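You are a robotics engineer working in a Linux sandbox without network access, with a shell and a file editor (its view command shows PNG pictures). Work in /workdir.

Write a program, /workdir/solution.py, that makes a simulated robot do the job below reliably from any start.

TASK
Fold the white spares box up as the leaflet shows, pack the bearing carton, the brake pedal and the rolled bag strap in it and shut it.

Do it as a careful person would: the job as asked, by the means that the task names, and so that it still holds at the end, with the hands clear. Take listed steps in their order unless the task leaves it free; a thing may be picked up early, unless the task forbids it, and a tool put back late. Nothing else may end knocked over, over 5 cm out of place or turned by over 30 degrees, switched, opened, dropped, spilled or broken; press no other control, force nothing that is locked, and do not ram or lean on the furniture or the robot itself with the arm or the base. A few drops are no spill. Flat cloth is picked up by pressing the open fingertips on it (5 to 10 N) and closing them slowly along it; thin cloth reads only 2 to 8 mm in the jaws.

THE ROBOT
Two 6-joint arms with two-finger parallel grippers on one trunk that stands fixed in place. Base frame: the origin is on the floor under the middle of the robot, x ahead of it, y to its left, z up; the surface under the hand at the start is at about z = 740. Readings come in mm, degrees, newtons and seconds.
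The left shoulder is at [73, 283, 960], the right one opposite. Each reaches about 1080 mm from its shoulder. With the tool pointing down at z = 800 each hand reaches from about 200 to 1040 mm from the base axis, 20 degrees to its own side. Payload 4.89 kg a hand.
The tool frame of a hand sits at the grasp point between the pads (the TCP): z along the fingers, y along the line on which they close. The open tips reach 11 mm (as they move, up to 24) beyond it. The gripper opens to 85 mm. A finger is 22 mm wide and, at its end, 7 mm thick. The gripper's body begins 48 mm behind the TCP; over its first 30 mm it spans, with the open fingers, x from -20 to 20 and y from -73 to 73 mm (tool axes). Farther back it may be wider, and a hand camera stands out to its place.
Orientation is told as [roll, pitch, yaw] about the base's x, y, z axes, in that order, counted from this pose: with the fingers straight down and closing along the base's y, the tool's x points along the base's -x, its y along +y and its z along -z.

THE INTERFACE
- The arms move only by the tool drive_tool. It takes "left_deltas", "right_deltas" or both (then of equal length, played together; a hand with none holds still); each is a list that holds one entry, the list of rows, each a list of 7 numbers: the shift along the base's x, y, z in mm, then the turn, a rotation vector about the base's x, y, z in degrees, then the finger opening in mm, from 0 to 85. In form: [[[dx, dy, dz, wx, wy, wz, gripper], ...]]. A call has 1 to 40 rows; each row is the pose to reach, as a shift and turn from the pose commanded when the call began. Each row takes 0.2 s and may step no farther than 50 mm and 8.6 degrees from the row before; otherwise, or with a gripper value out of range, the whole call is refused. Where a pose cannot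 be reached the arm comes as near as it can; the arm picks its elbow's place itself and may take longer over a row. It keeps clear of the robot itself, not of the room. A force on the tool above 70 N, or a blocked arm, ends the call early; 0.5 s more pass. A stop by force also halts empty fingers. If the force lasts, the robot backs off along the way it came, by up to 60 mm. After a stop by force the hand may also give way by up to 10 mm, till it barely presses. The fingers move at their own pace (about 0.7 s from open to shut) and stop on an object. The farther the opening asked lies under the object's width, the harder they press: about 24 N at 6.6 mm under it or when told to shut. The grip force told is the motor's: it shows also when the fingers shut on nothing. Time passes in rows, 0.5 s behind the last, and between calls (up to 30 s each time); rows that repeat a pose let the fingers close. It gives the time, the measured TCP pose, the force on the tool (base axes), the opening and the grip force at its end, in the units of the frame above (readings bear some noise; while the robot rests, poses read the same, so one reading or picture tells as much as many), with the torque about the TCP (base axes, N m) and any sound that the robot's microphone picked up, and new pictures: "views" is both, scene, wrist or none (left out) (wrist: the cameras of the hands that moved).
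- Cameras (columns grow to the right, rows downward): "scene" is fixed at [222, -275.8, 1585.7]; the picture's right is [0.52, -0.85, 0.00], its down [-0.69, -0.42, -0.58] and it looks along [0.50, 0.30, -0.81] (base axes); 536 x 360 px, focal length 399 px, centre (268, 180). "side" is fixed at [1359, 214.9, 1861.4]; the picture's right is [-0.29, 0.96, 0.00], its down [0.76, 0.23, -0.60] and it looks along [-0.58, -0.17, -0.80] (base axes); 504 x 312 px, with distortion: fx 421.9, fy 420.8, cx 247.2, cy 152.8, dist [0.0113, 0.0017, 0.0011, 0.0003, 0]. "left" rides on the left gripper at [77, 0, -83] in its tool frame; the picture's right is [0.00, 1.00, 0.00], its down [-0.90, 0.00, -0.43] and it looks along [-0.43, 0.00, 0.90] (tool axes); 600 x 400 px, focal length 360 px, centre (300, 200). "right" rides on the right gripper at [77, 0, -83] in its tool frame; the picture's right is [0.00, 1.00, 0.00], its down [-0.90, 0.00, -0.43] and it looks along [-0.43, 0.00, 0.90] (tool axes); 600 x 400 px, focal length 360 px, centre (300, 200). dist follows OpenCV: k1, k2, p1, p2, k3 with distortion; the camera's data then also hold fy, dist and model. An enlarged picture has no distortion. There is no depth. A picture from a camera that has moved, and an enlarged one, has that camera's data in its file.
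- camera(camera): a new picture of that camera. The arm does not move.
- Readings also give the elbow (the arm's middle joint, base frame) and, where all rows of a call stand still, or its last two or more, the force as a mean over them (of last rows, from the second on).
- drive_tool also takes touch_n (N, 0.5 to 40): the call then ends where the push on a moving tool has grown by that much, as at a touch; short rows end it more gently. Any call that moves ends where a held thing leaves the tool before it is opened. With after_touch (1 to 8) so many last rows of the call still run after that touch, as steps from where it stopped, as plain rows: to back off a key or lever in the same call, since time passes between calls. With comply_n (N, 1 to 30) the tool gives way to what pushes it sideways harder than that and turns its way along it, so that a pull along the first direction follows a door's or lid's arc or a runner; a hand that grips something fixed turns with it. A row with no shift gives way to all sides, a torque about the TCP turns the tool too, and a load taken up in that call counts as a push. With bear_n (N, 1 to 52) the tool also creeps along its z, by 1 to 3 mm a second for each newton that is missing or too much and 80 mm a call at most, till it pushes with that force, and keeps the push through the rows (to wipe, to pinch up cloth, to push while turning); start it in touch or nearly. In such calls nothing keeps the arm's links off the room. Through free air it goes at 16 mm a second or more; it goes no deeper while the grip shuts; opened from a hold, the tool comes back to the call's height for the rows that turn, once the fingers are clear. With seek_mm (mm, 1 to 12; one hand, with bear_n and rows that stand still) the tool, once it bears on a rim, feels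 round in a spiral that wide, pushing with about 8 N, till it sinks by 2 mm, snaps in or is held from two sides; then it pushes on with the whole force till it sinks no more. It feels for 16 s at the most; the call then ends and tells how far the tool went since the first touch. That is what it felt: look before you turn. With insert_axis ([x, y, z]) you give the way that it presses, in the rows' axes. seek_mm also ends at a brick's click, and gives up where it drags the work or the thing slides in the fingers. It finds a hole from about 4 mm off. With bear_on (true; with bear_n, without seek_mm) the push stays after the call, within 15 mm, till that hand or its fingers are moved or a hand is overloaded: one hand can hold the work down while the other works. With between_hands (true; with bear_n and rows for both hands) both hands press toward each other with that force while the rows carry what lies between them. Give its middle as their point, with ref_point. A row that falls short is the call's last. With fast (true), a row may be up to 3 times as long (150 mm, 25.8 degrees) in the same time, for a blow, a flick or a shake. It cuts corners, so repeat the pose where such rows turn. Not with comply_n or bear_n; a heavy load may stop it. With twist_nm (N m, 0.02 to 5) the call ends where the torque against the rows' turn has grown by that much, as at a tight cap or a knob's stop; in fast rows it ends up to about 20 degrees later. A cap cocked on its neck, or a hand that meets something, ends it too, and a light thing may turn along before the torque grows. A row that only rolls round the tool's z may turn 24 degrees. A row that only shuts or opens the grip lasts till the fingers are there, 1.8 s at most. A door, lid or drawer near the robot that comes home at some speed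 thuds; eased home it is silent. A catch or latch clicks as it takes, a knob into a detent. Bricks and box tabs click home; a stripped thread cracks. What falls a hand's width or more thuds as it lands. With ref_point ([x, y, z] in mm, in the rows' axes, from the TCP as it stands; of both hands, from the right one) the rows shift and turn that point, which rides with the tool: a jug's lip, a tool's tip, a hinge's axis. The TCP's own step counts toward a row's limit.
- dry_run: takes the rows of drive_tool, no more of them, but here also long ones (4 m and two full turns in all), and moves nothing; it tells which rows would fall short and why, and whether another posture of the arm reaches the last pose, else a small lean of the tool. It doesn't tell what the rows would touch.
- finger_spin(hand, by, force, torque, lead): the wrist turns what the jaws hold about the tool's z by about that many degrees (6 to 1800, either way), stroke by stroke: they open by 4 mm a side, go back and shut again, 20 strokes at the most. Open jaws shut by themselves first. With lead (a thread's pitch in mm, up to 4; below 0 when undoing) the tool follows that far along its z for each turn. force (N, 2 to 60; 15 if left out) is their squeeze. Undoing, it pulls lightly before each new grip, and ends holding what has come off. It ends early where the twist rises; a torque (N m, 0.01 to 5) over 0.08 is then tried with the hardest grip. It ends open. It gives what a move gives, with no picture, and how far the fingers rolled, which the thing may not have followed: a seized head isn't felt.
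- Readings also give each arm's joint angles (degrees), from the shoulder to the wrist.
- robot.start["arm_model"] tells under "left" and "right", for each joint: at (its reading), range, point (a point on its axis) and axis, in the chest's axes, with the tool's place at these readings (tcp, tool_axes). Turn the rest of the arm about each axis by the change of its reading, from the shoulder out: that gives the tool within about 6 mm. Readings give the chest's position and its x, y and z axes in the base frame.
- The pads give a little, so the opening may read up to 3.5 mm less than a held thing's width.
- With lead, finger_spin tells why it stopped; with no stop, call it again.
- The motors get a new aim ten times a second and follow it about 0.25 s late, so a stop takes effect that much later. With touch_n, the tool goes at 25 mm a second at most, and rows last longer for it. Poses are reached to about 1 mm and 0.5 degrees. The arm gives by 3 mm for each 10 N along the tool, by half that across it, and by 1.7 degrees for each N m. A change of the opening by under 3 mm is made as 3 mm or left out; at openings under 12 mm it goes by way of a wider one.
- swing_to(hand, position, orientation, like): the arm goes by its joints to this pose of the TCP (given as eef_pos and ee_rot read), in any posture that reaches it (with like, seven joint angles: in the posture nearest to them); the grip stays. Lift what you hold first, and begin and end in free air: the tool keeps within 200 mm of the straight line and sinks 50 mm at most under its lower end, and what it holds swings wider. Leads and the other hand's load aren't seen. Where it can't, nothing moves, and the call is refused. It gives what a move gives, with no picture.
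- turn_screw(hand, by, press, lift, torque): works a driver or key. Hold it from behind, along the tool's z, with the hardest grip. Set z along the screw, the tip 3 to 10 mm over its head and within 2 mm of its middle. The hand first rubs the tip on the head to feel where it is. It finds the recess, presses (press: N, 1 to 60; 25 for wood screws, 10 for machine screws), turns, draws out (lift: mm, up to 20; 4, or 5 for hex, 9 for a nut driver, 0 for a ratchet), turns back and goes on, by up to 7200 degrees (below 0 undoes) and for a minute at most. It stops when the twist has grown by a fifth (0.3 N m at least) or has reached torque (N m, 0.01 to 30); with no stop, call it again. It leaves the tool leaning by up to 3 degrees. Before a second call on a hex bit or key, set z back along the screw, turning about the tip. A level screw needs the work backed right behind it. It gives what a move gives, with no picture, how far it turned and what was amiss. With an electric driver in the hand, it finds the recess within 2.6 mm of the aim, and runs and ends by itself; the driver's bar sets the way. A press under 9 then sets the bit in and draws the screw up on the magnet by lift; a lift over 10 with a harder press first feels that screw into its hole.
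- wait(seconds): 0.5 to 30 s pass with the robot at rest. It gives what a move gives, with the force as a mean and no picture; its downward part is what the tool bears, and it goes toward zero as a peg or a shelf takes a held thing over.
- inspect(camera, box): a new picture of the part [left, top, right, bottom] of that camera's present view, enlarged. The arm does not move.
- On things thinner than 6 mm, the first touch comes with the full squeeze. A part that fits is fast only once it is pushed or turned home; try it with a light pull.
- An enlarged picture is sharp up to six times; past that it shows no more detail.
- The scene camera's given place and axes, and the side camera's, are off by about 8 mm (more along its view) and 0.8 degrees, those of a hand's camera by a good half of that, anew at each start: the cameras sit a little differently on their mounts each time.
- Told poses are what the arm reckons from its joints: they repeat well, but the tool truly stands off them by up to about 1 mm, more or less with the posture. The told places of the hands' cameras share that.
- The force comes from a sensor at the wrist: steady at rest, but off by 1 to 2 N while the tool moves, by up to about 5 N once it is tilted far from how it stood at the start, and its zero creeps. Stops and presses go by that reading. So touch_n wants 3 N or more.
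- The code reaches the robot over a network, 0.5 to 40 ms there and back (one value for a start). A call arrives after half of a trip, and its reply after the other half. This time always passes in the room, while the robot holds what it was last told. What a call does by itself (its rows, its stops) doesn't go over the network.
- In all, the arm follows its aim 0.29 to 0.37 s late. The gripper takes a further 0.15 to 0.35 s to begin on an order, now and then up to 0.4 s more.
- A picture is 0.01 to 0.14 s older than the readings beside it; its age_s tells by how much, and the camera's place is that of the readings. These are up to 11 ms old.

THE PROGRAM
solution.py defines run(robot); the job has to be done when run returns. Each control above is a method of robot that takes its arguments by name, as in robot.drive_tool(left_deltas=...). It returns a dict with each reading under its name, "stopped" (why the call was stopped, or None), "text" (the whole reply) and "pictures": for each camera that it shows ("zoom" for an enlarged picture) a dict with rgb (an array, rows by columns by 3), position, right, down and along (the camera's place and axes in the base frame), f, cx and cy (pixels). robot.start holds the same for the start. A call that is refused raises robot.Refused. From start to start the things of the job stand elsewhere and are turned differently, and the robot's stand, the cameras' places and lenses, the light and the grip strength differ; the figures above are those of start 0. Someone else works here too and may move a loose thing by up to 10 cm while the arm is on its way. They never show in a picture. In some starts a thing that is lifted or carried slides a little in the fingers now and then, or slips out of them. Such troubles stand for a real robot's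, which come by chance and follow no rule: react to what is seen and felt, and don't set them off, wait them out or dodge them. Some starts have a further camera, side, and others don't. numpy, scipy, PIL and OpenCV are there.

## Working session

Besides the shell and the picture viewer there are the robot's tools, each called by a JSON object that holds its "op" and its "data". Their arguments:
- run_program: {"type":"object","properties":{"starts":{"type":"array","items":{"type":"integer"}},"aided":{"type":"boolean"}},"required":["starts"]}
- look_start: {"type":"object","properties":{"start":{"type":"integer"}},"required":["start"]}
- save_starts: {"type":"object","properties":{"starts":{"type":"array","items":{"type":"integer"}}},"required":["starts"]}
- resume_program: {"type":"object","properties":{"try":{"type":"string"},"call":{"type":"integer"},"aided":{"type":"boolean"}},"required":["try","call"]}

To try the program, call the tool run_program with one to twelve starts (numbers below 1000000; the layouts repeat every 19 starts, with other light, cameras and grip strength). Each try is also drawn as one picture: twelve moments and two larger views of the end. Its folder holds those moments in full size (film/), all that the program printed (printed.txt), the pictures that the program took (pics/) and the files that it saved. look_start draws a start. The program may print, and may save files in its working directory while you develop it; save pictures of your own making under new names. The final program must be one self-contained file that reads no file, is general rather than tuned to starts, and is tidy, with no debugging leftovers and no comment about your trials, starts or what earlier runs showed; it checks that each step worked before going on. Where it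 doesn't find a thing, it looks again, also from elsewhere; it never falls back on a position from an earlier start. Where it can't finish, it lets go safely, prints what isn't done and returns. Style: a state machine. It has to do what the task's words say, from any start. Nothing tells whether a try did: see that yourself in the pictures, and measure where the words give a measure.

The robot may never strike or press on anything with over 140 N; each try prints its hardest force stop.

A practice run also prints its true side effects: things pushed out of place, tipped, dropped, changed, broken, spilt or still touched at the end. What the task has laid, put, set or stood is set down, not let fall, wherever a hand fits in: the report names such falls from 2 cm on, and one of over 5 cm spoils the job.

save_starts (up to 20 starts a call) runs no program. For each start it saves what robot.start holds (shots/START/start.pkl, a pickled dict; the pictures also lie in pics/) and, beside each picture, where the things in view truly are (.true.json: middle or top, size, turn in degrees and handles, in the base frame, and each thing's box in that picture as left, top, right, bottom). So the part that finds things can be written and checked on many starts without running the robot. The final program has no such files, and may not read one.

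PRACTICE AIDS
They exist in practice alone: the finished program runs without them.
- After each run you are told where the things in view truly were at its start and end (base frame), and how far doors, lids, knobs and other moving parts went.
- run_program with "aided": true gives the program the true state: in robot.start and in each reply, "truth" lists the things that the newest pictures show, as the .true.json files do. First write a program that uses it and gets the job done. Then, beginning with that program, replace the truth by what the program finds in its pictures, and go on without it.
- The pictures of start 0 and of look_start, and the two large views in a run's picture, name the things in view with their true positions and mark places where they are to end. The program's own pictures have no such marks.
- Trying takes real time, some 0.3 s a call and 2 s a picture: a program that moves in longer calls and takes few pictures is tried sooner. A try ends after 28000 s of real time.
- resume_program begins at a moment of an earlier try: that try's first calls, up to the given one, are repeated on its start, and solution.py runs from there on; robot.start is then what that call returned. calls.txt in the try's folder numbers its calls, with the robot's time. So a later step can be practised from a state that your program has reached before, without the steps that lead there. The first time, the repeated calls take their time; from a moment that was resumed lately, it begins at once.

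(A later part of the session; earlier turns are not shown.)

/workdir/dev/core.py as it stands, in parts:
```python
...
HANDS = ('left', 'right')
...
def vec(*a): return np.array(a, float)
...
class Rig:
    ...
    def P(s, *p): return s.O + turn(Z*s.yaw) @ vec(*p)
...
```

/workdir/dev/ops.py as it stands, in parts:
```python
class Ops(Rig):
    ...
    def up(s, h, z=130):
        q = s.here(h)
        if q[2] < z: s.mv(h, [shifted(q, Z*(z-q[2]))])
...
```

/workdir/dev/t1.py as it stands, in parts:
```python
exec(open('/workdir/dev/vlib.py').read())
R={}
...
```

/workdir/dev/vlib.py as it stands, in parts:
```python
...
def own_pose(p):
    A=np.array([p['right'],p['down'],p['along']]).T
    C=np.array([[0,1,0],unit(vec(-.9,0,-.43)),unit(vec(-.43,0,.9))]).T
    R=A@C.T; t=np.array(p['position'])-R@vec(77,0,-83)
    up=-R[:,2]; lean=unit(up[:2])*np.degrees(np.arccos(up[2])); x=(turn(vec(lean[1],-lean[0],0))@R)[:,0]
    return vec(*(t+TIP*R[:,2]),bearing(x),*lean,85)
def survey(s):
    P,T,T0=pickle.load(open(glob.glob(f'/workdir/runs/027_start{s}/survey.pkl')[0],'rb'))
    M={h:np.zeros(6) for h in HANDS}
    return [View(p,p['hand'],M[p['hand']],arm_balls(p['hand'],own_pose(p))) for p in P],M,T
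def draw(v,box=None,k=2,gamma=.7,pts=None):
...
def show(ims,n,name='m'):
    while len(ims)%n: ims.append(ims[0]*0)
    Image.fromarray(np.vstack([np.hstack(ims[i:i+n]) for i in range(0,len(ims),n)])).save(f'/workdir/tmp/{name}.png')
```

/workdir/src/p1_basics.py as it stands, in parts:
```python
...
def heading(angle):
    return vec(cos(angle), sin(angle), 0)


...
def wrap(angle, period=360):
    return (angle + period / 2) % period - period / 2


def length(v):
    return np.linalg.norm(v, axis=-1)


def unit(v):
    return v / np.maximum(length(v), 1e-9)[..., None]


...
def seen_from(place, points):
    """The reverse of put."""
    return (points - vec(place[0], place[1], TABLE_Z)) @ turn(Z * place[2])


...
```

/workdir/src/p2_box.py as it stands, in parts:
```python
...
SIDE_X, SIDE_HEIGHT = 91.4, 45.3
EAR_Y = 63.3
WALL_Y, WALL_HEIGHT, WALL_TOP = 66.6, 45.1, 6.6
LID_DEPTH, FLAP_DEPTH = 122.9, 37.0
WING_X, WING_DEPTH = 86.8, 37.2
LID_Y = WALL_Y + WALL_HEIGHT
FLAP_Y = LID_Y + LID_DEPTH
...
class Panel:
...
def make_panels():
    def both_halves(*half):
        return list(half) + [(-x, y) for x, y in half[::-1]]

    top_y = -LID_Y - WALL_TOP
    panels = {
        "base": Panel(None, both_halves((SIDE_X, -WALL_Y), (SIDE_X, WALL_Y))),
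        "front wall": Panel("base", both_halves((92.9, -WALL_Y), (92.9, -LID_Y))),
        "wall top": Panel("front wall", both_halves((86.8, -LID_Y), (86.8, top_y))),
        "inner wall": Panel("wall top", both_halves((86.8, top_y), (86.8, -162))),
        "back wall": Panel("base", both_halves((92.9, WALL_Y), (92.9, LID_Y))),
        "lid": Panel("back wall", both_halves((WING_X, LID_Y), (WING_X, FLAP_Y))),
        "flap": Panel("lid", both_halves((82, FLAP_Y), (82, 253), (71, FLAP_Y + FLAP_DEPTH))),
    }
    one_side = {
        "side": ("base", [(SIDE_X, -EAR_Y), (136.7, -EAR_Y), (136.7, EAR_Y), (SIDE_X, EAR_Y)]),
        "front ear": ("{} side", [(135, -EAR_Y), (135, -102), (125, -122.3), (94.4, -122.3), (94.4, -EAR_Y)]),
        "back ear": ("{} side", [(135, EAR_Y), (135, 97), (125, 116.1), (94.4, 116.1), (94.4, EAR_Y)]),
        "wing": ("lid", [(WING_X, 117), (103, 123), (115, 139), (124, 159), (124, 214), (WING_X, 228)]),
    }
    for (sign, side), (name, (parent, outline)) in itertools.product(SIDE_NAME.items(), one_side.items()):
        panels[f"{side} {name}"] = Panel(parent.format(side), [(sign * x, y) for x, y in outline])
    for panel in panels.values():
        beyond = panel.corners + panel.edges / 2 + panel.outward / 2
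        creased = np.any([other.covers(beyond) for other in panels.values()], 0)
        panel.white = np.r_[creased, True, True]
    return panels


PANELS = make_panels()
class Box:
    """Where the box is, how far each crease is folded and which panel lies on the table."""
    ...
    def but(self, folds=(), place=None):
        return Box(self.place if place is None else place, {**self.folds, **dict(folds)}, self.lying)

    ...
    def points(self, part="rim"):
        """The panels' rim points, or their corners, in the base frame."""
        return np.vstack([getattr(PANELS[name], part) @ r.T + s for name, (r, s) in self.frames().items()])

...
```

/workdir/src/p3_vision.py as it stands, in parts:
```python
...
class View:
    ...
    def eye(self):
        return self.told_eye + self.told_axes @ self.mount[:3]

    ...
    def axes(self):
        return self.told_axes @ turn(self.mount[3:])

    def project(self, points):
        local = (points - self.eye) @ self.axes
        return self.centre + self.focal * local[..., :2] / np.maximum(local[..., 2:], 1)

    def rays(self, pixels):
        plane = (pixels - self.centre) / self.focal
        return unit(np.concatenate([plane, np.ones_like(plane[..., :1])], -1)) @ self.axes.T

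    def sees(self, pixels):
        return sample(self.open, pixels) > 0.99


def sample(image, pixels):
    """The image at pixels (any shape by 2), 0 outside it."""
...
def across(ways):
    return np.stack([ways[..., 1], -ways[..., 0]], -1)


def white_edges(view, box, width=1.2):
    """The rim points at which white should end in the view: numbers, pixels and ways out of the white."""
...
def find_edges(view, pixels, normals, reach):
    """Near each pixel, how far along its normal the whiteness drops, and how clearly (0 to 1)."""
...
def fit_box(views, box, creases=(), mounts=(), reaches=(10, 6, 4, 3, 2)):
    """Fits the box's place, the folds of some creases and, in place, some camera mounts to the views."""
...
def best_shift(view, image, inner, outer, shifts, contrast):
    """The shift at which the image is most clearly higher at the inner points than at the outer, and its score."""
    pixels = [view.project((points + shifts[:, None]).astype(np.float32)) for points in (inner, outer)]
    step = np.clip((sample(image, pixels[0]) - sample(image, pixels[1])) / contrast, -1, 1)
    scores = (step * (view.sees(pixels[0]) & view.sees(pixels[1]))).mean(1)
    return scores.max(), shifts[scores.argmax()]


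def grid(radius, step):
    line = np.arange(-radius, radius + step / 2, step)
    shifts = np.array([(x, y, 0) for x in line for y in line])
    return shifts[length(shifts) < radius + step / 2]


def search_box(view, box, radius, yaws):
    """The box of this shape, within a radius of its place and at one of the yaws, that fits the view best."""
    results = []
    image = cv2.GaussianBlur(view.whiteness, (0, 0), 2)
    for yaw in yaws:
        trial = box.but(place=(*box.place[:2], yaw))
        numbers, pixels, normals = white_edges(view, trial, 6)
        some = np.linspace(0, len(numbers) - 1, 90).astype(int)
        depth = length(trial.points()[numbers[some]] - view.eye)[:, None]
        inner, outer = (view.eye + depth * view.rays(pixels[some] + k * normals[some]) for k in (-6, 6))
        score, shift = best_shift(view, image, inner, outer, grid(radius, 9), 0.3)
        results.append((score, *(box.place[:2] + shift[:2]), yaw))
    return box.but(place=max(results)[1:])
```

View /workdir/tmp/m.png

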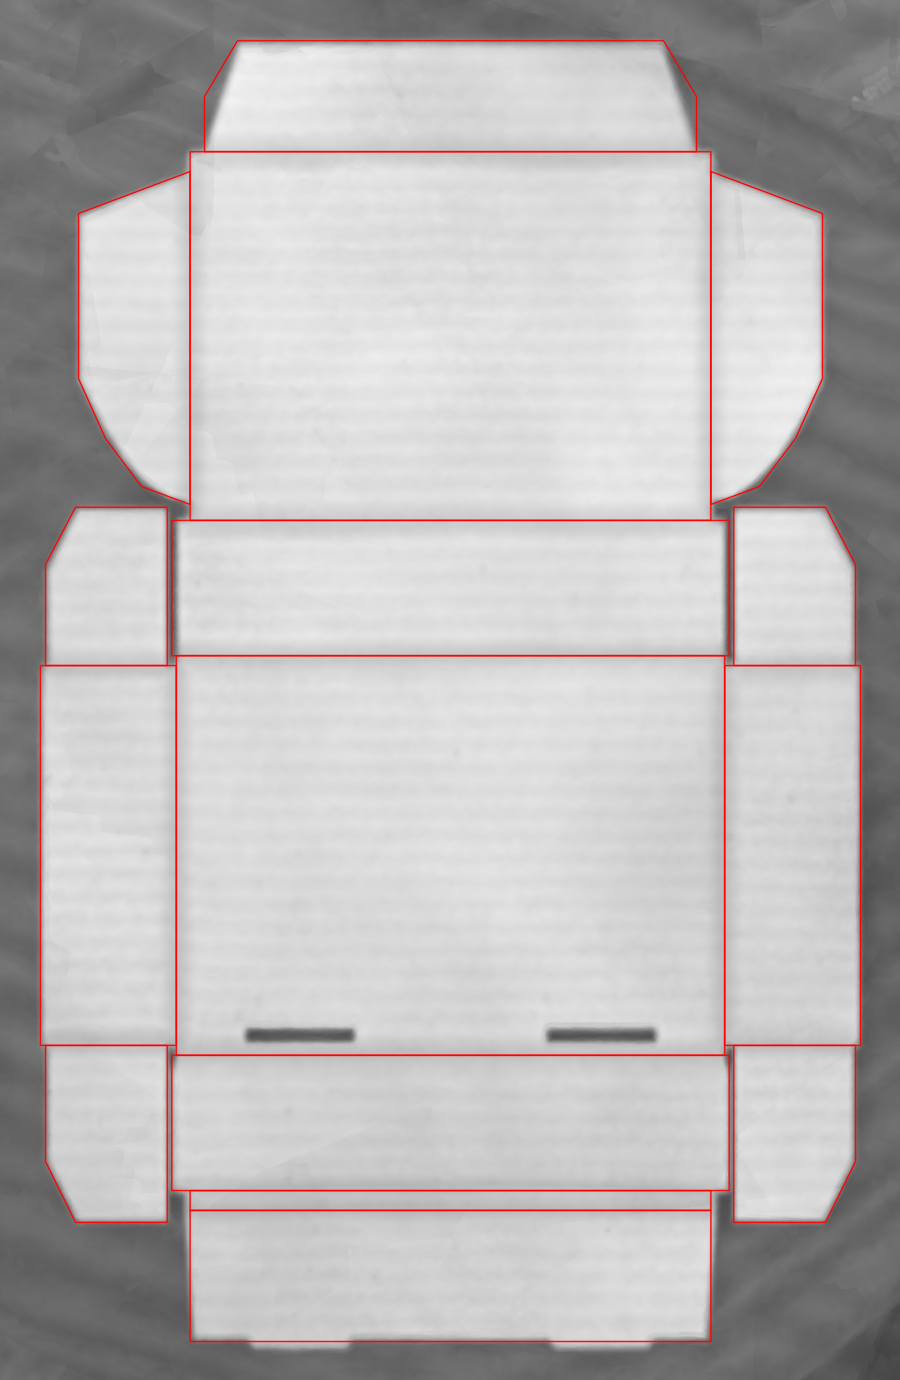

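```bash
cd /workdir; python3 - <<'E'
import re
s=open('src/p2_box.py').read()
s=s.replace('both_halves((82, FLAP_Y), (82, 253), (71, FLAP_Y + FLAP_DEPTH))','both_halves((82, FLAP_Y), (71, FLAP_Y + FLAP_DEPTH))')
s=s.replace('both_halves((86.8, -LID_Y), (86.8, top_y))','both_halves((89, -LID_Y), (89, top_y))').replace('both_halves((86.8, top_y), (86.8, -162))','both_halves((89, top_y), (87, -162))')
s=s.replace('(92.9, WALL_Y), (92.9, LID_Y)','(SIDE_X, WALL_Y), (SIDE_X, LID_Y)')
open('src/p2_box.py','w').write(s)
s=open('dev/vlib.py').read().replace('np.arccos(up[2])','np.arccos(min(1,up[2]))'); open('dev/vlib.py','w').write(s)
E
cat > dev/t2.py <<'E'
exec(open('/workdir/dev/vlib.py').read())
cal=pickle.load(open('tmp/cal.pkl','rb'))
E={}
rim=np.vstack([p.rim for p in PANELS.values()])
for s in (13,9,0,17,2,15):
    V,M,T=survey(s); b=T['white spares box']
    for h in HANDS: M[h][:]=cal[s][0][h]
    C=[V[i] for i in (0,1,2,3,4,6,7,8)]
    B=fit_box(C,Box(cal[s][1]),mounts=list(M.values()),reaches=(4,3,2,2))
    print(s,B.place-(*b['centre'][:2],b['yaw']),'|',*[(fit_box([v],B,reaches=(3,2)).place-B.place).round(1) for v in C])
    for v in C[2:]:
        n,px,nr=white_edges(v,B); o,c=find_edges(v,px,nr,3)
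        r=v.rays(px+o[:,None]*nr); P=seen_from(B.place,v.eye+r*((743-v.eye[2])/r[:,2])[:,None])
        for i,p,cc in zip(n,P,c):
            if cc>.9 and rim[i,2]>2: E.setdefault(i,[]).append(p[:2]-rim[i,:2])
k=0
for name,p in PANELS.items():
    out=[]
    for j in range(len(p.corners)):
        m=max(1,int(length(p.edges[j])/6)); d=[np.median(np.array(E[i])@p.outward[j,:2]) if len(E.get(i,[]))>3 else np.nan for i in range(k,k+m)]; k+=m
        d=np.array(d); d=d[~np.isnan(d)]
        if len(d): out.append('%s:%s'%(p.corners[j,:2].round(),' '.join('%.1f'%x for x in (d if name=='inner wall' else [np.median(d[:len(d)//2+1]),np.median(d[len(d)//2:])]))))
    k+=len(p.rim)//2
    print(name,*out)
E
python3 dev/t2.py 2>&1 | tail -30
```

```text
13 [-0.49 -0.2  -0.34] | [-0.1 -0.1  0. ] [-0.2  0.1  0. ] [ 0.8 -0.4  0. ] [ 0.1 -0.1 -0. ] [ 0.5  0.4 -0. ] [-0.6 -0.4  0. ] [-0.  -0.1  0.1] [-0.5  1.1 -0. ]
9 [0.66 0.28 0.39] | [-0.  -0.2  0. ] [ 0.1 -0.2 -0. ] [-0.5  0.3 -0.1] [-0.4  0.3  0. ] [-0.5  0.   0.1] [ 0.9 -0.1  0. ] [ 0.7 -0.5 -0. ] [ 0.4 -0.2  0. ]
0 [ 0.38 -1.46  0.61] | [-0.2  0.2  0. ] [-0.1 -0.4 -0. ] [-0.7  1.2 -0. ] [0.  0.2 0. ] [-0.3 -0.2 -0. ] [ 0.3  0.2 -0. ] [ 0.2 -0.4  0. ] [ 0.3 -0.1 -0. ]
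17 [ 1.14 -1.43  0.39] | [-0.3 -0.1 -0. ] [ 0.2 -0.5  0. ] [-1.   0.4 -0. ] [-0.7  0.5  0. ] [-0.9  0.1 -0. ] [ 0.9 -0.  -0.2] [ 0.9 -0.1  0.1] [ 0.7 -0.3  0. ]
2 [-2.08  1.47 -0.07] | [ 0.1 -0.6 -0. ] [-0.   0.2 -0. ] [ 1.1 -4.5  0.1] [-1.  -2.5  0.1] [ 0.5 -0.3  0. ] [-0.6  0.2 -0.1] [-0.1  0.4 -0.1] [-0.2  1.1 -0.1]
15 [ 1.98  0.01 -0.12] | [ 0.1 -0.5  0. ] [ 0.2 -0.1 -0. ] [-0.2  0.2  0. ] [ 0.  -0.4 -0. ] [-0.2 -1.   0. ] [ 0.2  0.2 -0. ] [-0.1  0.4 -0. ] [ 0.2  0.2 -0. ]
base [ 91. -67.]:0.2 0.0 [-91.  67.]:-0.1 -0.2
front wall [ 93. -67.]:-0.5 -0.3 [  93. -112.]:0.4 0.4 [ -93. -112.]:-0.5 -0.5
wall top [  89. -112.]:-0.1 -0.1 [ -89. -118.]:-0.3 -0.3
inner wall [  89. -118.]:-0.1 -0.2 -0.4 -0.5 -0.6 -0.8 -1.0 [  87. -162.]:-0.6 -0.5 -0.6 1.6 2.5 2.5 2.5 2.4 2.0 -0.6 -0.7 -0.6 -0.6 -0.6 -0.6 -0.5 -0.6 -0.6 -0.7 -0.6 2.0 2.3 2.3 2.3 2.3 1.5 -0.6 -0.6 -0.8 [ -87. -162.]:-1.1 -0.9 -0.9 -0.6 -0.5 -0.4 -0.4
back wall [91. 67.]:-0.0 -0.0 [ 91. 112.]:0.5 0.5 [-91. 112.]:0.0 -0.0
lid [ 87. 112.]:1.0 1.2 [ 87. 235.]:0.2 0.4 [-87. 235.]:0.8 0.6
flap [ 82. 235.]:0.0 -0.4 [ 71. 272.]:-0.3 -0.3 [-71. 272.]:-0.2 0.1
right side [137. -63.]:-0.1 -0.1
right front ear [135. -63.]:-0.4 -0.4 [ 135. -102.]:-0.5 -0.5 [ 125. -122.]:-0.2 -0.3 [  94. -122.]:-0.6 -0.6
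right back ear [135.  63.]:-0.3 -0.4 [135.  97.]:-0.9 -0.9 [125. 116.]:-0.2 -0.2 [ 94. 116.]:-0.0 0.0
right wing [ 87. 117.]:-0.2 -0.6 [103. 123.]:-1.1 -0.9 [115. 139.]:-0.5 -0.1 [124. 159.]:0.1 0.0 [124. 214.]:-0.1 0.0
left side [-137.  -63.]:-0.2 -0.2
left front ear [-135.  -63.]:-0.5 -0.5 [-135. -102.]:-0.5 -0.5 [-125. -122.]:-0.1 -0.1 [ -94. -122.]:-0.5 -0.5
left back ear [-135.   63.]:-0.4 -0.4 [-135.   97.]:-1.0 -0.9 [-125.  116.]:-0.4 -0.2 [-94. 116.]:0.0 0.0
left wing [-87. 117.]:-0.1 -0.4 [-103.  123.]:-1.0 -0.8 [-115.  139.]:-0.3 0.1 [-124.  159.]:0.0 0.0 [-124.  214.]:-0.3 -0.1
```

```bash
cd /workdir; python3 - <<'E'
s=open('src/p2_box.py').read()
s=s.replace('(92.9, -WALL_Y), (92.9, -LID_Y)','(92.5, -WALL_Y), (92.5, -LID_Y)').replace('both_halves((89, top_y), (87, -162))','both_halves((89, top_y), (86, -161.5))')
s=s.replace('both_halves((WING_X, LID_Y), (WING_X, FLAP_Y))','both_halves((87.8, LID_Y), (87.8, FLAP_Y))')
s=s.replace('[(135, -EAR_Y), (135, -102), (125, -122.3), (94.4, -122.3), (94.4, -EAR_Y)]','[(134.6, -EAR_Y), (134.6, -102), (124.6, -122.2), (94.8, -122.2), (94.8, -EAR_Y)]')
s=s.replace('[(135, EAR_Y), (135, 97), (125, 116.1), (94.4, 116.1), (94.4, EAR_Y)]','[(134.6, EAR_Y), (134.6, 96), (124.4, 116), (94.4, 116), (94.4, EAR_Y)]')
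s=s.replace('(103, 123), (115, 139)','(102.4, 123.7), (114.4, 139.3)')
open('src/p2_box.py','w').write(s)
E
cat > dev/t2.py <<'E'
exec(open('/workdir/dev/vlib.py').read())
from scipy.optimize import least_squares
cal=pickle.load(open('tmp/cal.pkl','rb'))
for s in (13,9,0,17,2,15,4,11):
  V,M,T=survey(s); b=T['white spares box']; tr=vec(*b['centre'][:2],b['yaw'])
  for h,ids in (('left',(0,2,3,4,5)),('right',(1,6,7,8,9,10))):
    M[h][:]=cal[s][0][h]; C=[V[i] for i in ids]
    B=fit_box(C,Box(cal[s][1]),mounts=[M[h]],reaches=(8,4,3,2,2)); m0=M[h].copy()
    Ms=[]
    for v in C:
        n,px,nr=white_edges(v,B); o,c=find_edges(v,px,nr,2); k=c>.8; Ms.append((v,n[k],(px+o[:,None]*nr)[k],nr[k]))
    out=[]
    for use in ((0,0),(1,0),(1,1)):
        def res(x):
            M[h][:]=x[3:9]; P=B.but(place=x[:3]).points()
            for v in C: v.focal=360.3*(1+x[10]*use[1]/100)
            return np.concatenate([((v.project(P[n])-f)*nr).sum(1)+x[9]*use[0] for v,n,f,nr in Ms]+[x[3:11]/(3,3,6,.4,.4,.4,1,2)])
        r=least_squares(res,np.r_[B.place,m0,0,0],loss='cauchy',f_scale=.7)
        out.append('%s z%5.1f b%5.2f f%5.2f c%4.0f'%((r.x[:2]-tr[:2]).round(1),r.x[5],r.x[9],r.x[10],r.cost))
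    print(s,h[0],*out,sep=' | ')
E
python3 dev/t2.py 2>&1 | tail -30
```

```text
13 | l | [0.7 0.3] z -4.5 b 0.00 f 0.00 c 162 | [0.7 0.3] z -4.6 b 0.01 f 0.00 c 162 | [0.5 0.3] z -8.0 b-0.10 f 0.87 c 152
13 | r | [-1.1  0.3] z  6.3 b 0.00 f 0.00 c 185 | [-1.1  0.2] z  5.7 b 0.21 f 0.00 c 176 | [-1.2  0.4] z  1.2 b 0.06 f 1.25 c 146
9 | l | [-0.3  0.5] z -0.1 b 0.00 f 0.00 c 160 | [-0.3  0.5] z -0.3 b 0.07 f 0.00 c 159 | [-0.3  0.5] z -5.1 b 0.01 f 1.23 c 150
9 | r | [1.4 0.2] z  3.7 b 0.00 f 0.00 c 168 | [1.4 0.2] z  3.4 b 0.09 f 0.00 c 166 | [1.3 0.2] z  0.3 b 0.01 f 0.88 c 154
0 | l | [-0.2 -0.9] z -7.7 b 0.00 f 0.00 c 145 | [-0.2 -1. ] z -8.1 b 0.12 f 0.00 c 141 | [-0.2 -1.1] z-10.8 b 0.03 f 0.77 c 129
0 | r | [ 1.  -1.8] z -4.3 b 0.00 f 0.00 c 210 | [ 0.8 -1.7] z -5.1 b 0.21 f 0.00 c 203 | [ 0.8 -1.5] z-10.1 b 0.13 f 1.32 c 187
17 | l | [ 0.1 -0.7] z-10.2 b 0.00 f 0.00 c 162 | [ 0.1 -0.7] z-10.4 b 0.08 f 0.00 c 161 | [ 0.1 -0.7] z-13.6 b 0.00 f 0.88 c 152
17 | r | [ 2.1 -0.9] z  3.5 b 0.00 f 0.00 c 191 | [ 2.  -0.9] z  3.1 b 0.18 f 0.00 c 185 | [ 2. -1.] z -0.7 b 0.09 f 1.01 c 175
2 | l | [-0.6 -0.7] z -1.7 b 0.00 f 0.00 c 118 | [-0.4 -0.8] z -2.2 b 0.16 f 0.00 c 113 | [-0.6 -0.8] z -5.2 b 0.03 f 0.88 c 106
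2 | r | [-2.3  2.2] z  6.7 b 0.00 f 0.00 c 127 | [-2.2  2.2] z  6.3 b 0.15 f 0.00 c 124 | [-2.4  2.3] z  1.4 b 0.07 f 1.25 c 112
15 | l | [ 1.4 -0.2] z  0.8 b 0.00 f 0.00 c 155 | [ 1.4 -0.1] z  0.9 b-0.03 f 0.00 c 154 | [ 1.3 -0.1] z -0.2 b-0.07 f 0.30 c 153
15 | r | [2.  0.3] z-15.1 b 0.00 f 0.00 c 175 | [2.  0.3] z-15.3 b 0.08 f 0.00 c 173 | [2.  0.3] z-18.5 b 0.03 f 0.78 c 167
4 | l | [ 0.3 -0.7] z -5.3 b 0.00 f 0.00 c 159 | [ 0.3 -0.6] z -5.7 b 0.13 f 0.00 c 155 | [ 0.3 -0.7] z -7.9 b 0.03 f 0.61 c 149
4 | r | [0.1 1.2] z  6.5 b 0.00 f 0.00 c 117 | [0.1 1.2] z  6.4 b 0.03 f 0.00 c 117 | [0.2 1.1] z  2.5 b-0.04 f 1.03 c 109
11 | l | [-0.3  0.3] z  4.8 b 0.00 f 0.00 c 140 | [-0.2  0.3] z  4.6 b 0.10 f 0.00 c 138 | [-0.3  0.3] z  1.4 b-0.03 f 0.89 c 129
11 | r | [-0.   0.7] z  0.3 b 0.00 f 0.00 c 125 | [-0.1  0.7] z  0.1 b 0.08 f 0.00 c 124 | [-0.2  0.7] z -2.1 b 0.02 f 0.63 c 120
```

```bash
cd /workdir; cat > src/p4_table.py <<'E'

# ---------------------------------------------------------------- the spares

class Spare:
    """A thing to pack. Its outline is longest along x; it is gripped across y."""

    def __init__(self, name, outline, height, width, colour, least):
        self.name, self.height, self.width, self.colour, self.least = name, height, width, vec(*colour), least
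        self.solid = np.array([(x, y, z) for x, y in outline for z in (0, height)], float)


def make_spares():
    """The colour weighs the logarithms of red, green and blue; a spare shows at least the value after it."""
    carton = [(x, y) for x in (-25, 25) for y in (-20, 20)]
    pedal = [(x, side * y) for side in (1, -1) for x, y in ((-27, 15), (-23, 19.3), (24, 14.5), (27, 11))]
    roll = [21 * heading(angle)[:2] for angle in range(0, 360, 20)]
    return [Spare("bearing carton", carton, 18, 40, (-1, 0, 1), 0.22),
            Spare("brake pedal", pedal, 16, 36, (1, -1, 0), 0.55),
            Spare("rolled bag strap", roll, 19, 42, (-1, 0, 0), 0.45)]


CARTON, PEDAL, STRAP = SPARES = make_spares()


def card_colour(views, box):
    """The logarithms of red, green and blue of the white card in a camera's views."""
    points = put(box.place, grid(80, 8) + (0, 40, CARD))
    colours = np.vstack([sample(view.logs, view.project(points))[view.sees(view.project(points))] for view in views])
    return np.median(colours[colours.max(1) <= max(np.log(245), np.percentile(colours.max(1), 10))], 0)


def spare_image(view, spare, white):
    """A picture that is high where the spare's colour shows."""
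    image = ((view.logs - white) @ spare.colour).astype(np.float32)
    if spare is STRAP:
        size = int(80 * view.focal / (view.eye[2] - TABLE_Z))
        image -= cv2.morphologyEx(cv2.blur(image, (5, 5)), cv2.MORPH_OPEN, np.ones((size, size)))
        image -= np.maximum(0, (view.logs - white) @ PEDAL.colour - 0.2) * 2
        image -= np.maximum(0, (view.logs - white) @ CARTON.colour - 0.25) * 2
    return np.clip(image, 0, 2 * spare.least).astype(np.float32)


def fit_spare(view, image, spare, place, floor):
    """Score and place of the spare, standing at the height floor, that fits the image best near a place."""
    for radius, step, turns, width in ((12, 3, range(0, 360, 15), 4), (3, 0.75, range(-10, 11, 2), 2)):
        results = []
        for yaw in place[2] + np.array([0] if spare is STRAP else turns):
            solid = put((*place[:2], yaw), spare.solid + Z * floor)
            hull = cv2.convexHull(view.project(solid).astype(np.float32))[:, 0]
            hull = np.vstack([hull, hull[:1]])
            run = np.r_[0, np.cumsum(length(np.diff(hull, axis=0)))]
            rim = np.array([np.interp(np.linspace(0, run[-1], 48, False), run, column) for column in hull.T]).T
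            normals = across(unit(np.roll(rim, -1, 0) - np.roll(rim, 1, 0)))
            depth = length(solid.mean(0) - view.eye)
            inner, outer = (view.eye + depth * view.rays(rim + k * view.focal / depth * normals)
                            for k in (-width, width))
            score, shift = best_shift(view, image, inner, outer, grid(radius, step), 2 * spare.least)
            results.append((score, *(place[:2] + shift[:2]), yaw))
        score, place = max(results)[0], vec(*max(results)[1:])
    return score, place


def spare_sightings(view, spare, white, floor=0):
    """Score and place of everything in the view that looks like the spare, the best first."""
    image = spare_image(view, spare, white)
    mask = cv2.morphologyEx(np.uint8((image > spare.least) & (view.open > 0.5)), cv2.MORPH_OPEN, np.ones((3, 3)))
    _, _, stats, centres = cv2.connectedComponentsWithStats(cv2.morphologyEx(mask, cv2.MORPH_CLOSE, np.ones((5, 5))))
    sightings = []
    for area, ray in zip(stats[1:, cv2.CC_STAT_AREA], view.rays(centres[1:])):
        depth = (TABLE_Z + floor + spare.height / 2 - view.eye[2]) / min(ray[2], -0.01)
        if 600 < area * (depth / view.focal) ** 2 * (ray @ view.axes[:, 2]) ** 3 < 4000:
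            sightings.append(fit_spare(view, image, spare, vec(*(view.eye + depth * ray)[:2], 0), floor))
    return sorted(sightings, key=lambda sighting: -sighting[0])

E
cat > dev/t3.py <<'E'
exec(open('/workdir/dev/vlib.py').read())
cal=pickle.load(open('tmp/cal.pkl','rb')); ims=[]
for s in (13,9,0,17,2,15,4,11):
    V,M,T=survey(s); B=Box(cal[s][1])
    for h in HANDS: M[h][:]=cal[s][0][h]
    W={h:card_colour([v for v in V[:5]+V[6:9] if v.hand==h],B) for h in HANDS}
    t=time.time()
    for sp in SPARES:
        tr=vec(*T[sp.name]['centre'][:2],T[sp.name]['yaw']); good=[]; bad=[]
        for i,v in enumerate(V):
            for sc,p in spare_sightings(v,sp,W[v.hand]):
                if length(p[:2]-tr[:2])<15:
                    good.append('%.2f'%sc)
                    if i=={STRAP:5,PEDAL:9,CARTON:10}[sp]:
                        e=p-tr; e[2]=wrap(e[2],180 if sp is CARTON else 360); close='%.2f %s'%(sc,e.round(1))
                        u,w=v.project(put(p,Z*9)).astype(int)*2; ims.append(np.pad(draw(v,pts=put(p,sp.solid)),((90,90),(90,90),(0,0)))[w:w+180,u:u+180])
                elif sc>.3: bad.append('%.2f@%d,%d'%(sc,*p[:2]))
        print(s,sp.name[:7],close,'|',*good,'| bad',*sorted(bad)[::-1][:3]); close=''
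print(time.time()-t); show(ims,6)
E
python3 dev/t3.py 2>&1 | tail -30
```

```text
13 bearing 0.86 [0.9 2.4 1. ] | 0.69 0.75 0.90 0.53 0.87 0.39 0.83 0.56 0.86 | bad 0.30@1376,-37
13 brake p 0.63 [  0.5   0.9 179. ] | 0.53 0.49 0.38 0.67 0.63 0.61 0.38 0.63 0.70 | bad 0.30@1366,-3
13 rolled  0.78 [  -2.    -0.1 -166. ] | 0.34 0.56 0.78 | bad
9 bearing 0.72 [ 1.  -0.5  0. ] | 0.84 0.46 0.93 0.98 0.92 0.72 | bad
9 brake p 0.69 [   0.9   -1.1 -179. ] | 0.37 0.54 0.49 0.48 0.26 0.52 0.69 | bad
9 rolled   | 0.63 0.56 0.25 0.71 0.64 0.73 | bad
0 bearing 0.98 [ 0.1 -1.9  0. ] | 0.69 0.93 0.90 0.85 0.88 0.98 | bad
0 brake p 0.65 [   0.6   -1.8 -179. ] | 0.43 0.55 0.56 0.44 0.65 | bad
0 rolled  0.51 [ 0.9 -1.  61. ] | 0.71 0.41 0.70 0.77 0.51 0.69 0.56 | bad
17 bearing 0.98 [ 0.2 -1.4  1. ] | 0.68 0.86 0.95 0.85 0.81 0.93 0.98 | bad
17 brake p 0.77 [   0.7   -2.2 -179. ] | 0.52 0.53 0.64 0.60 0.54 0.55 0.77 | bad
17 rolled  0.64 [-1.9 -1.1 46. ] | 0.66 0.66 0.58 0.64 0.64 0.62 | bad
2 bearing 0.97 [1.3 1.2 0. ] | 0.72 0.58 0.92 0.54 0.31 0.66 0.97 | bad
2 brake p 0.68 [   0.3    2.1 -180. ] | 0.48 0.48 0.62 0.66 0.63 0.37 0.61 0.64 0.68 | bad
2 rolled  0.69 [-3.6 -0.2 83. ] | 0.59 0.57 0.69 | bad
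15 bearing 0.98 [1.6 1.1 1. ] | 0.68 0.96 0.71 0.60 0.91 0.69 0.98 | bad
15 brake p 0.69 [   1.9    0.2 -180. ] | 0.27 0.55 0.59 0.47 0.42 0.35 0.69 0.65 | bad
15 rolled  0.77 [ 0.7  0.5 31. ] | 0.67 0.71 0.33 0.64 0.77 0.32 0.56 | bad
4 bearing 0.78 [-0.2 -0.   0. ] | 0.33 0.70 0.78 0.67 0.43 0.55 0.78 | bad
4 brake p 0.43 [   1.5    1.3 -180. ] | 0.25 0.47 0.52 0.50 0.49 0.54 0.36 0.43 | bad
4 rolled  0.71 [  0.2  -0.8 122. ] | 0.45 0.51 0.73 0.71 0.71 | bad
11 bearing 0.95 [0.4 0.2 0. ] | 0.41 0.73 0.97 0.98 0.35 0.82 0.99 0.90 0.37 0.95 | bad
11 brake p 0.68 [   0.1   -0.2 -180. ] | 0.43 0.47 0.64 0.56 0.49 0.46 0.69 0.68 | bad
11 rolled  0.56 [ -0.4   0.9 140. ] | 0.66 0.16 0.45 0.29 0.56 0.31 0.16 | bad
0.5623781681060791
```

View /workdir/tmp/m.png

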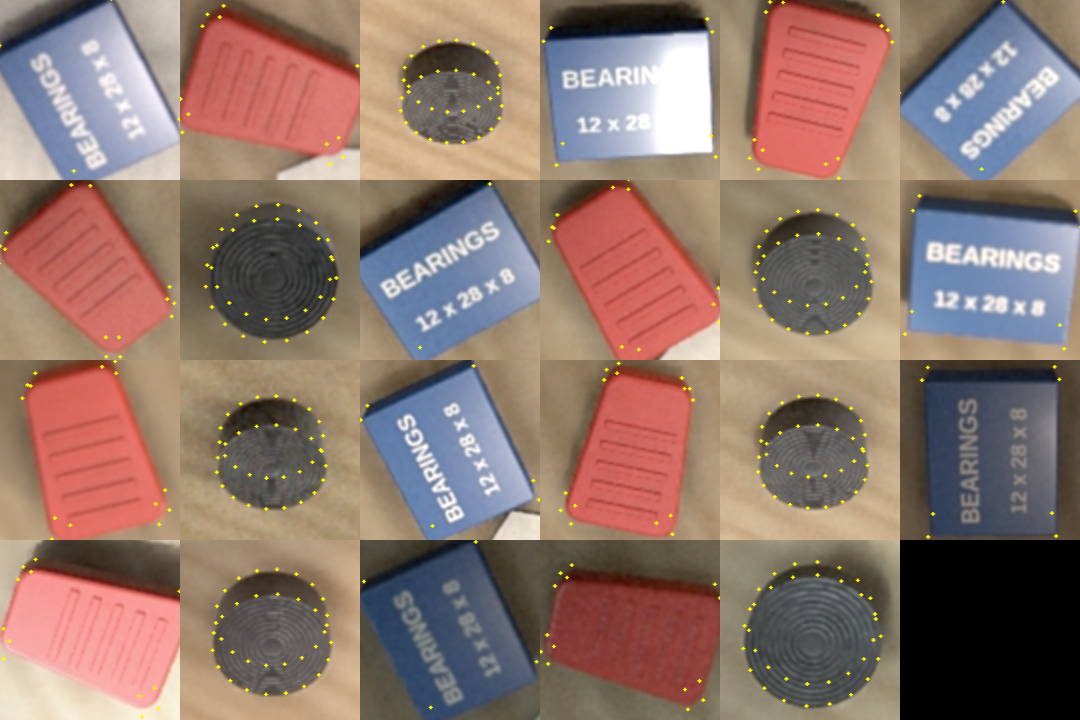

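```bash
cd /workdir; cat > dev/t4.py <<'E'
exec(open('/workdir/dev/vlib.py').read())
cal=pickle.load(open('tmp/cal.pkl','rb')); ims=[]; ims2=[]
for s,ids in ((9,(5,)),(11,(1,2,3,4,6,7,8)),(0,(5,))):
    V,M,T=survey(s); B=Box(cal[s][1])
    for h in HANDS: M[h][:]=cal[s][0][h]
    W={h:card_colour([v for v in V[:5]+V[6:9] if v.hand==h],B) for h in HANDS}
    for i in ids:
        v=V[i]; u,w=v.project(vec(*T[STRAP.name]['centre'])).astype(int)
        if not(0<u<600 and 0<w<400): continue
        c=lambda a:np.pad(a,((75,75),(75,75),(0,0)))[w:w+150,u:u+150]
        ims.append(c(v.rgb.astype(np.uint8))); ims2.append(c(np.dstack([np.uint8(spare_image(v,STRAP,W[v.hand])/.9*255)]*3)))
show(ims+ims2,len(ims))
E
python3 dev/t4.py 2>&1 | tail -30
```

```text
(no output)
```

View /workdir/tmp/m.png

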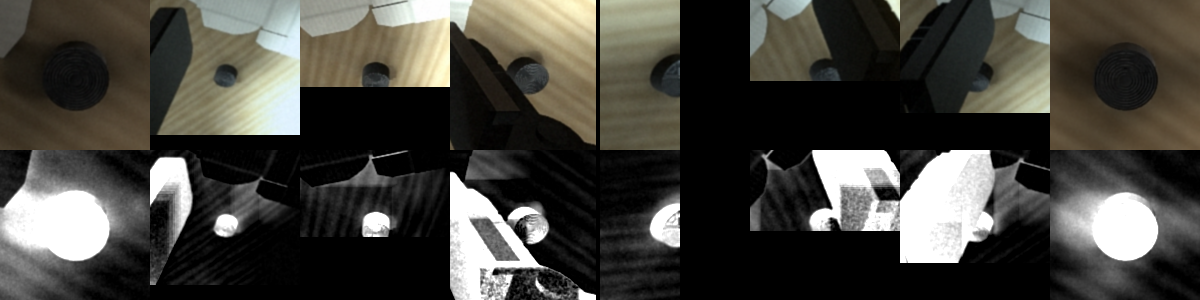

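```bash
cd /workdir; python3 - <<'E'
s=open('src/p4_table.py').read()
s=s.replace('Spare("rolled bag strap", roll, 19, 42, (-1, 0, 0), 0.45)','Spare("rolled bag strap", roll, 19, 42, (-1.7, 0, 0.7), 0.55)').replace('(1, -1, 0), 0.55)','(1, -1, 0), 0.5)')
a=s.index('def spare_image'); b=s.index('def fit_spare')
s=s[:a]+'''def spare_image(view, spare, white):
    """A picture that is high where the spare's colour shows."""
    colours = view.logs - np.float32(white)
    image = colours @ spare.colour
    if spare is STRAP:
        size = int(80 * view.focal / (view.eye[2] - TABLE_Z))
        image -= cv2.morphologyEx(cv2.blur(image, (5, 5)), cv2.MORPH_OPEN, np.ones((size, size)))
        image -= 4 * sum(np.maximum(0, colours @ other.colour - 0.3) for other in (CARTON, PEDAL))
    return np.float32(np.clip(image, 0, 4 * spare.least))


'''+s[b:]
s=s.replace('(3, 0.75, range(-10, 11, 2), 2)','(3, 0.6, range(-10, 11, 2), 1.5)').replace('grid(radius, step), 2 * spare.least)','grid(radius, step), spare.least)')
a=s.index('def spare_sightings')
s=s[:a]+'''def spare_sightings(view, spare, white, floor=0):
    """Score and place of everything in the view that looks like the spare."""
    image = spare_image(view, spare, white)
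    guesses = []
    for level in (1, 1.6, 2.4):
        mask = np.uint8((image > level * spare.least) & (view.open > 0.5))
        mask = cv2.morphologyEx(cv2.morphologyEx(mask, cv2.MORPH_OPEN, np.ones((3, 3))), cv2.MORPH_CLOSE, np.ones((5, 5)))
        _, _, stats, centres = cv2.connectedComponentsWithStats(mask)
        for area, ray in zip(stats[1:, cv2.CC_STAT_AREA], view.rays(centres[1:])):
            depth = (TABLE_Z + floor + spare.height / 2 - view.eye[2]) / min(ray[2], -0.01)
            guess = (view.eye + depth * ray) * (1, 1, 0)
            right_size = 600 < area * (depth / view.focal) ** 2 * (ray @ view.axes[:, 2]) ** 3 < 4000
            if right_size and all(length(guess - other) > 6 for other in guesses):
                guesses.append(guess)
    return [fit_spare(view, image, spare, guess, floor) for guess in guesses]


# ---------------------------------------------------------------- the table

CELL = 4
MAP_CORNER = vec(100, -640)
MAP_POINTS = np.dstack(np.meshgrid(*(np.arange(start, start + 1280, CELL) for start in MAP_CORNER), TABLE_Z))


def footprint(points, margin=0):
    """The map cells within a margin of the points' convex hull."""
    mask = np.zeros(MAP_POINTS.shape[:2], np.uint8)
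    hull = cv2.convexHull(np.int32(np.rint((points[:, :2] - MAP_CORNER) / CELL)))
    cv2.fillConvexPoly(mask, hull, 1)
    return (cv2.polylines(mask, [hull], True, 1, 1 + int(2 * margin / CELL))) > 0


def depth_inside(mask):
    """For each cell, how far inside the mask it lies; negative outside."""
    return np.float32(CELL * (ndimage.distance_transform_edt(mask) - ndimage.distance_transform_edt(~mask)))


def map_value(cells, points):
    return sample(cells, np.clip((points[..., :2] - MAP_CORNER) / CELL, 0, len(cells) - 1))


class Table:
    """The table top as seen in the views: where it ends and where things stand that have to stay."""

    def __init__(self, views, whites, box, spares):
        blank = footprint(box.points("corners"), 8)
        loose = np.any([blank] + [footprint(put(place, spare.solid), 24) for spare, place in spares.items()], 0)
        near_blank = footprint(box.points("corners"), 80) & ~loose
        wood, glare, other = np.zeros((3, *blank.shape), int)
        for view in views:
            pixels = view.project(MAP_POINTS)
            seen, logs = view.sees(pixels), sample(cv2.blur(view.logs, (3, 3)), pixels)
            burnt = seen & (logs.max(-1) > np.log(235))
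            warmth = (logs - whites[view.hand]) @ vec(1, 0, -1)
            usual = np.percentile(np.r_[warmth[near_blank & seen & ~burnt], 0.5], 60)
            wooden = seen & ~burnt & (warmth > 0.5 * usual) & (warmth < 1.9 * usual)
            wood, glare, other = wood + wooden, glare + burnt, other + (seen & ~burnt & ~wooden)
        wooden = ndimage.binary_opening((wood > other) & ~loose, iterations=2)
        labels, _ = ndimage.label(wooden | loose | (glare > other))
        top = footprint(MAP_POINTS[wooden & (labels == np.bincount(labels[blank]).argmax())])
        corners = MAP_POINTS[top]
        behind = footprint(np.vstack([corners, 4 * corners]))
        taken = ndimage.binary_opening(behind & ~loose & (wood + glare <= other), iterations=2)
        self.to_edge, self.to_things = depth_inside(top), depth_inside(~taken)

    def edge_room(self, points):
        return map_value(self.to_edge, points)

    def free_room(self, points):
        return map_value(self.to_things, points)

    def ball_room(self, balls):
        """How far the balls keep from the standing things, which may rise steeply from their borders."""
        room = self.free_room(balls) - balls[:, 3]
        return np.maximum(room, balls[:, 2] - balls[:, 3] - TABLE_Z - np.clip(50 - 1.4 * room, 50, 330)).min()

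'''
open('src/p4_table.py','w').write(s)
s=open('src/p3_vision.py').read()
s=s.replace('step = np.clip((sample(image, pixels[0]) - sample(image, pixels[1])) / contrast, -1, 1)','step = np.tanh((sample(image, pixels[0]) - sample(image, pixels[1])) / contrast)').replace('grid(radius, 9), 0.3)','grid(radius, 9), 0.25)')
open('src/p3_vision.py','w').write(s)
E
cat > dev/t3.py <<'E'
exec(open('/workdir/dev/vlib.py').read())
cal=pickle.load(open('tmp/cal.pkl','rb')); ims=[]
for s in (13,9,0,17,2,15,4,11):
    V,M,T=survey(s); B=Box(cal[s][1])
    for h in HANDS: M[h][:]=cal[s][0][h]
    W={h:card_colour([v for v in V[:5]+V[6:9] if v.hand==h],B) for h in HANDS}
    t=time.time(); S={}
    for sp in SPARES:
        tr=vec(*T[sp.name]['centre'][:2],T[sp.name]['yaw']); good=[]; bad=[]; S[sp]=tr; close=''
        for i,v in enumerate(V):
            for sc,p in sorted(spare_sightings(v,sp,W[v.hand]),key=lambda x:x[0]):
                if length(p[:2]-tr[:2])<15:
                    if i<2: good.append('%.2f'%sc)
                    if i=={STRAP:5,PEDAL:9,CARTON:10}[sp]:
                        e=p-tr; e[2]=wrap(e[2],180); close='%.2f %s'%(sc,e.round(1))
                elif sc>.3: bad.append('%.2f@%d,%d'%(sc,*p[:2]))
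        print(s,sp.name[:7],close,'|',*good,'| bad',*sorted(bad)[::-1][:3])
    tb=Table(V[:5]+V[6:9],W,B,S)
    im=np.zeros(MAP_POINTS.shape,np.uint8)
    for v in V[4::-1]:
        px=v.project(MAP_POINTS); k=v.sees(px); im[k]=(np.clip(sample(v.rgb,px)[k]/255,0,1)**.6*255)
    im[abs(tb.to_edge)<5]=(0,255,0); im[abs(tb.to_things)<5]=(255,0,0); im[tb.to_things<0]//=2
    ims.append(im[::-1].copy())
print(time.time()-t); show(ims,4)
E
python3 dev/t3.py 2>&1 | tail -30
```

```text
13 bearing 0.95 [0.9 2.1 1. ] | 0.83 0.85 0.85 | bad 0.39@1394,-40
13 brake p 0.82 [-0.2  0.6 -1. ] | 0.70 0.69 | bad 0.34@1371,-4
13 rolled  0.93 [-1.3 -0.  14. ] | 0.39 0.68 | bad 0.37@423,-96 0.33@421,-96 0.33@370,-161
9 bearing 0.79 [ 0.6 -0.5  0. ] | 0.88 | bad
9 brake p 0.86 [ 0.4 -1.1  1. ] | 0.54 0.75 | bad
9 rolled  0.86 [ 0.2  0.2 82. ] | 0.73 | bad 0.31@1130,103
0 bearing 0.97 [ 0.1 -1.9  0. ] | 0.77 0.94 0.94 | bad
0 brake p 0.80 [ 0.5 -1.5  1. ] | 0.59 | bad
0 rolled  0.87 [ 0.7 -0.  61. ] | 0.82 0.50 | bad 0.40@1097,81 0.38@344,-160
17 bearing 0.97 [ 0.2 -1.4  1. ] | 0.76 0.90 | bad
17 brake p 0.90 [ 0.7 -2.  -1. ] | 0.69 | bad
17 rolled  0.91 [-1.  -0.7 46. ] | 0.82 | bad 0.38@424,-99 0.38@424,-99 0.37@371,-161
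2 bearing 0.96 [0.7 1.2 0. ] | 0.80 0.59 | bad 0.30@1259,96
2 brake p 0.87 [-0.2  1.5  0. ] | 0.66 0.66 | bad
2 rolled  0.90 [-2.5 -0.4 83. ] | 0.70 0.70 | bad
15 bearing 0.98 [1.9 0.6 1. ] | 0.77 0.95 | bad
15 brake p 0.88 [1.4 1.  0. ] | 0.38 0.73 | bad
15 rolled  0.93 [ 1.4  0.6 31. ] | 0.83 | bad 0.39@1140,38 0.38@345,-159 0.36@517,-321
4 bearing 0.83 [-0.   0.3  0. ] | 0.34 0.75 | bad
4 brake p 0.64 [-0.8  0.9 -2. ] | 0.38 | bad
4 rolled  0.91 [  1.3  -0.8 -58. ] | 0.52 | bad 0.39@1138,102 0.36@1134,99 0.35@594,309
11 bearing 0.93 [0.4 0.  0. ] | 0.42 0.77 | bad
11 brake p 0.84 [0.1 0.1 0. ] | 0.61 0.67 | bad
11 rolled  0.84 [ -0.1   1.7 -40. ] | 0.83 0.28 | bad 0.36@1132,185 0.35@416,-102 0.35@1137,178
0.8387467861175537
```

View /workdir/tmp/m.png

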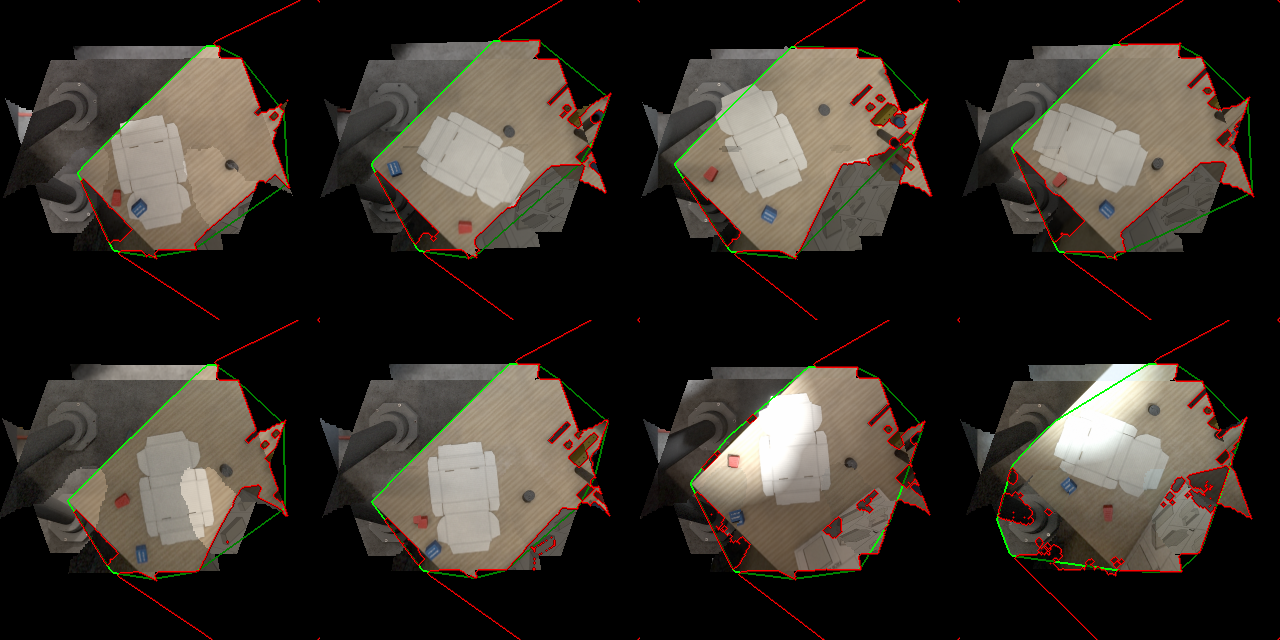

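```bash
cd /workdir; cat > dev/t5.py <<'E'
exec(open('/workdir/dev/vlib.py').read())
cal=pickle.load(open('tmp/cal.pkl','rb')); ims=[]
for s in (13,9,0,17,2,15,4,11):
    V,M,T=survey(s); B=Box(cal[s][1])
    for h in HANDS: M[h][:]=cal[s][0][h]
    acc=np.zeros(MAP_POINTS.shape[:2]); n=acc.copy()
    for v in V[:5]+V[6:9]:
        L=cv2.GaussianBlur(np.log(v.rgb+12),(0,0),.8)
        g=np.hypot(cv2.Sobel(L,-1,1,0),cv2.Sobel(L,-1,0,1))/8
        g=cv2.dilate(g.max(-1),np.ones((3,3)))
        px=v.project(MAP_POINTS); k=v.sees(px); acc+=k*np.minimum(sample(g,px),.15); n+=k
    a=acc/np.maximum(n,1)
    im=cv2.applyColorMap(np.uint8(np.clip(a/.1,0,1)*255),cv2.COLORMAP_JET)[...,::-1]; im[n==0]=0
    ims.append(cv2.resize(im[::-1][30:290,:280],None,fx=1.5,fy=1.5))
show(ims,4)
E
python3 dev/t5.py 2>&1 | tail -30
```

```text
(no output)
```

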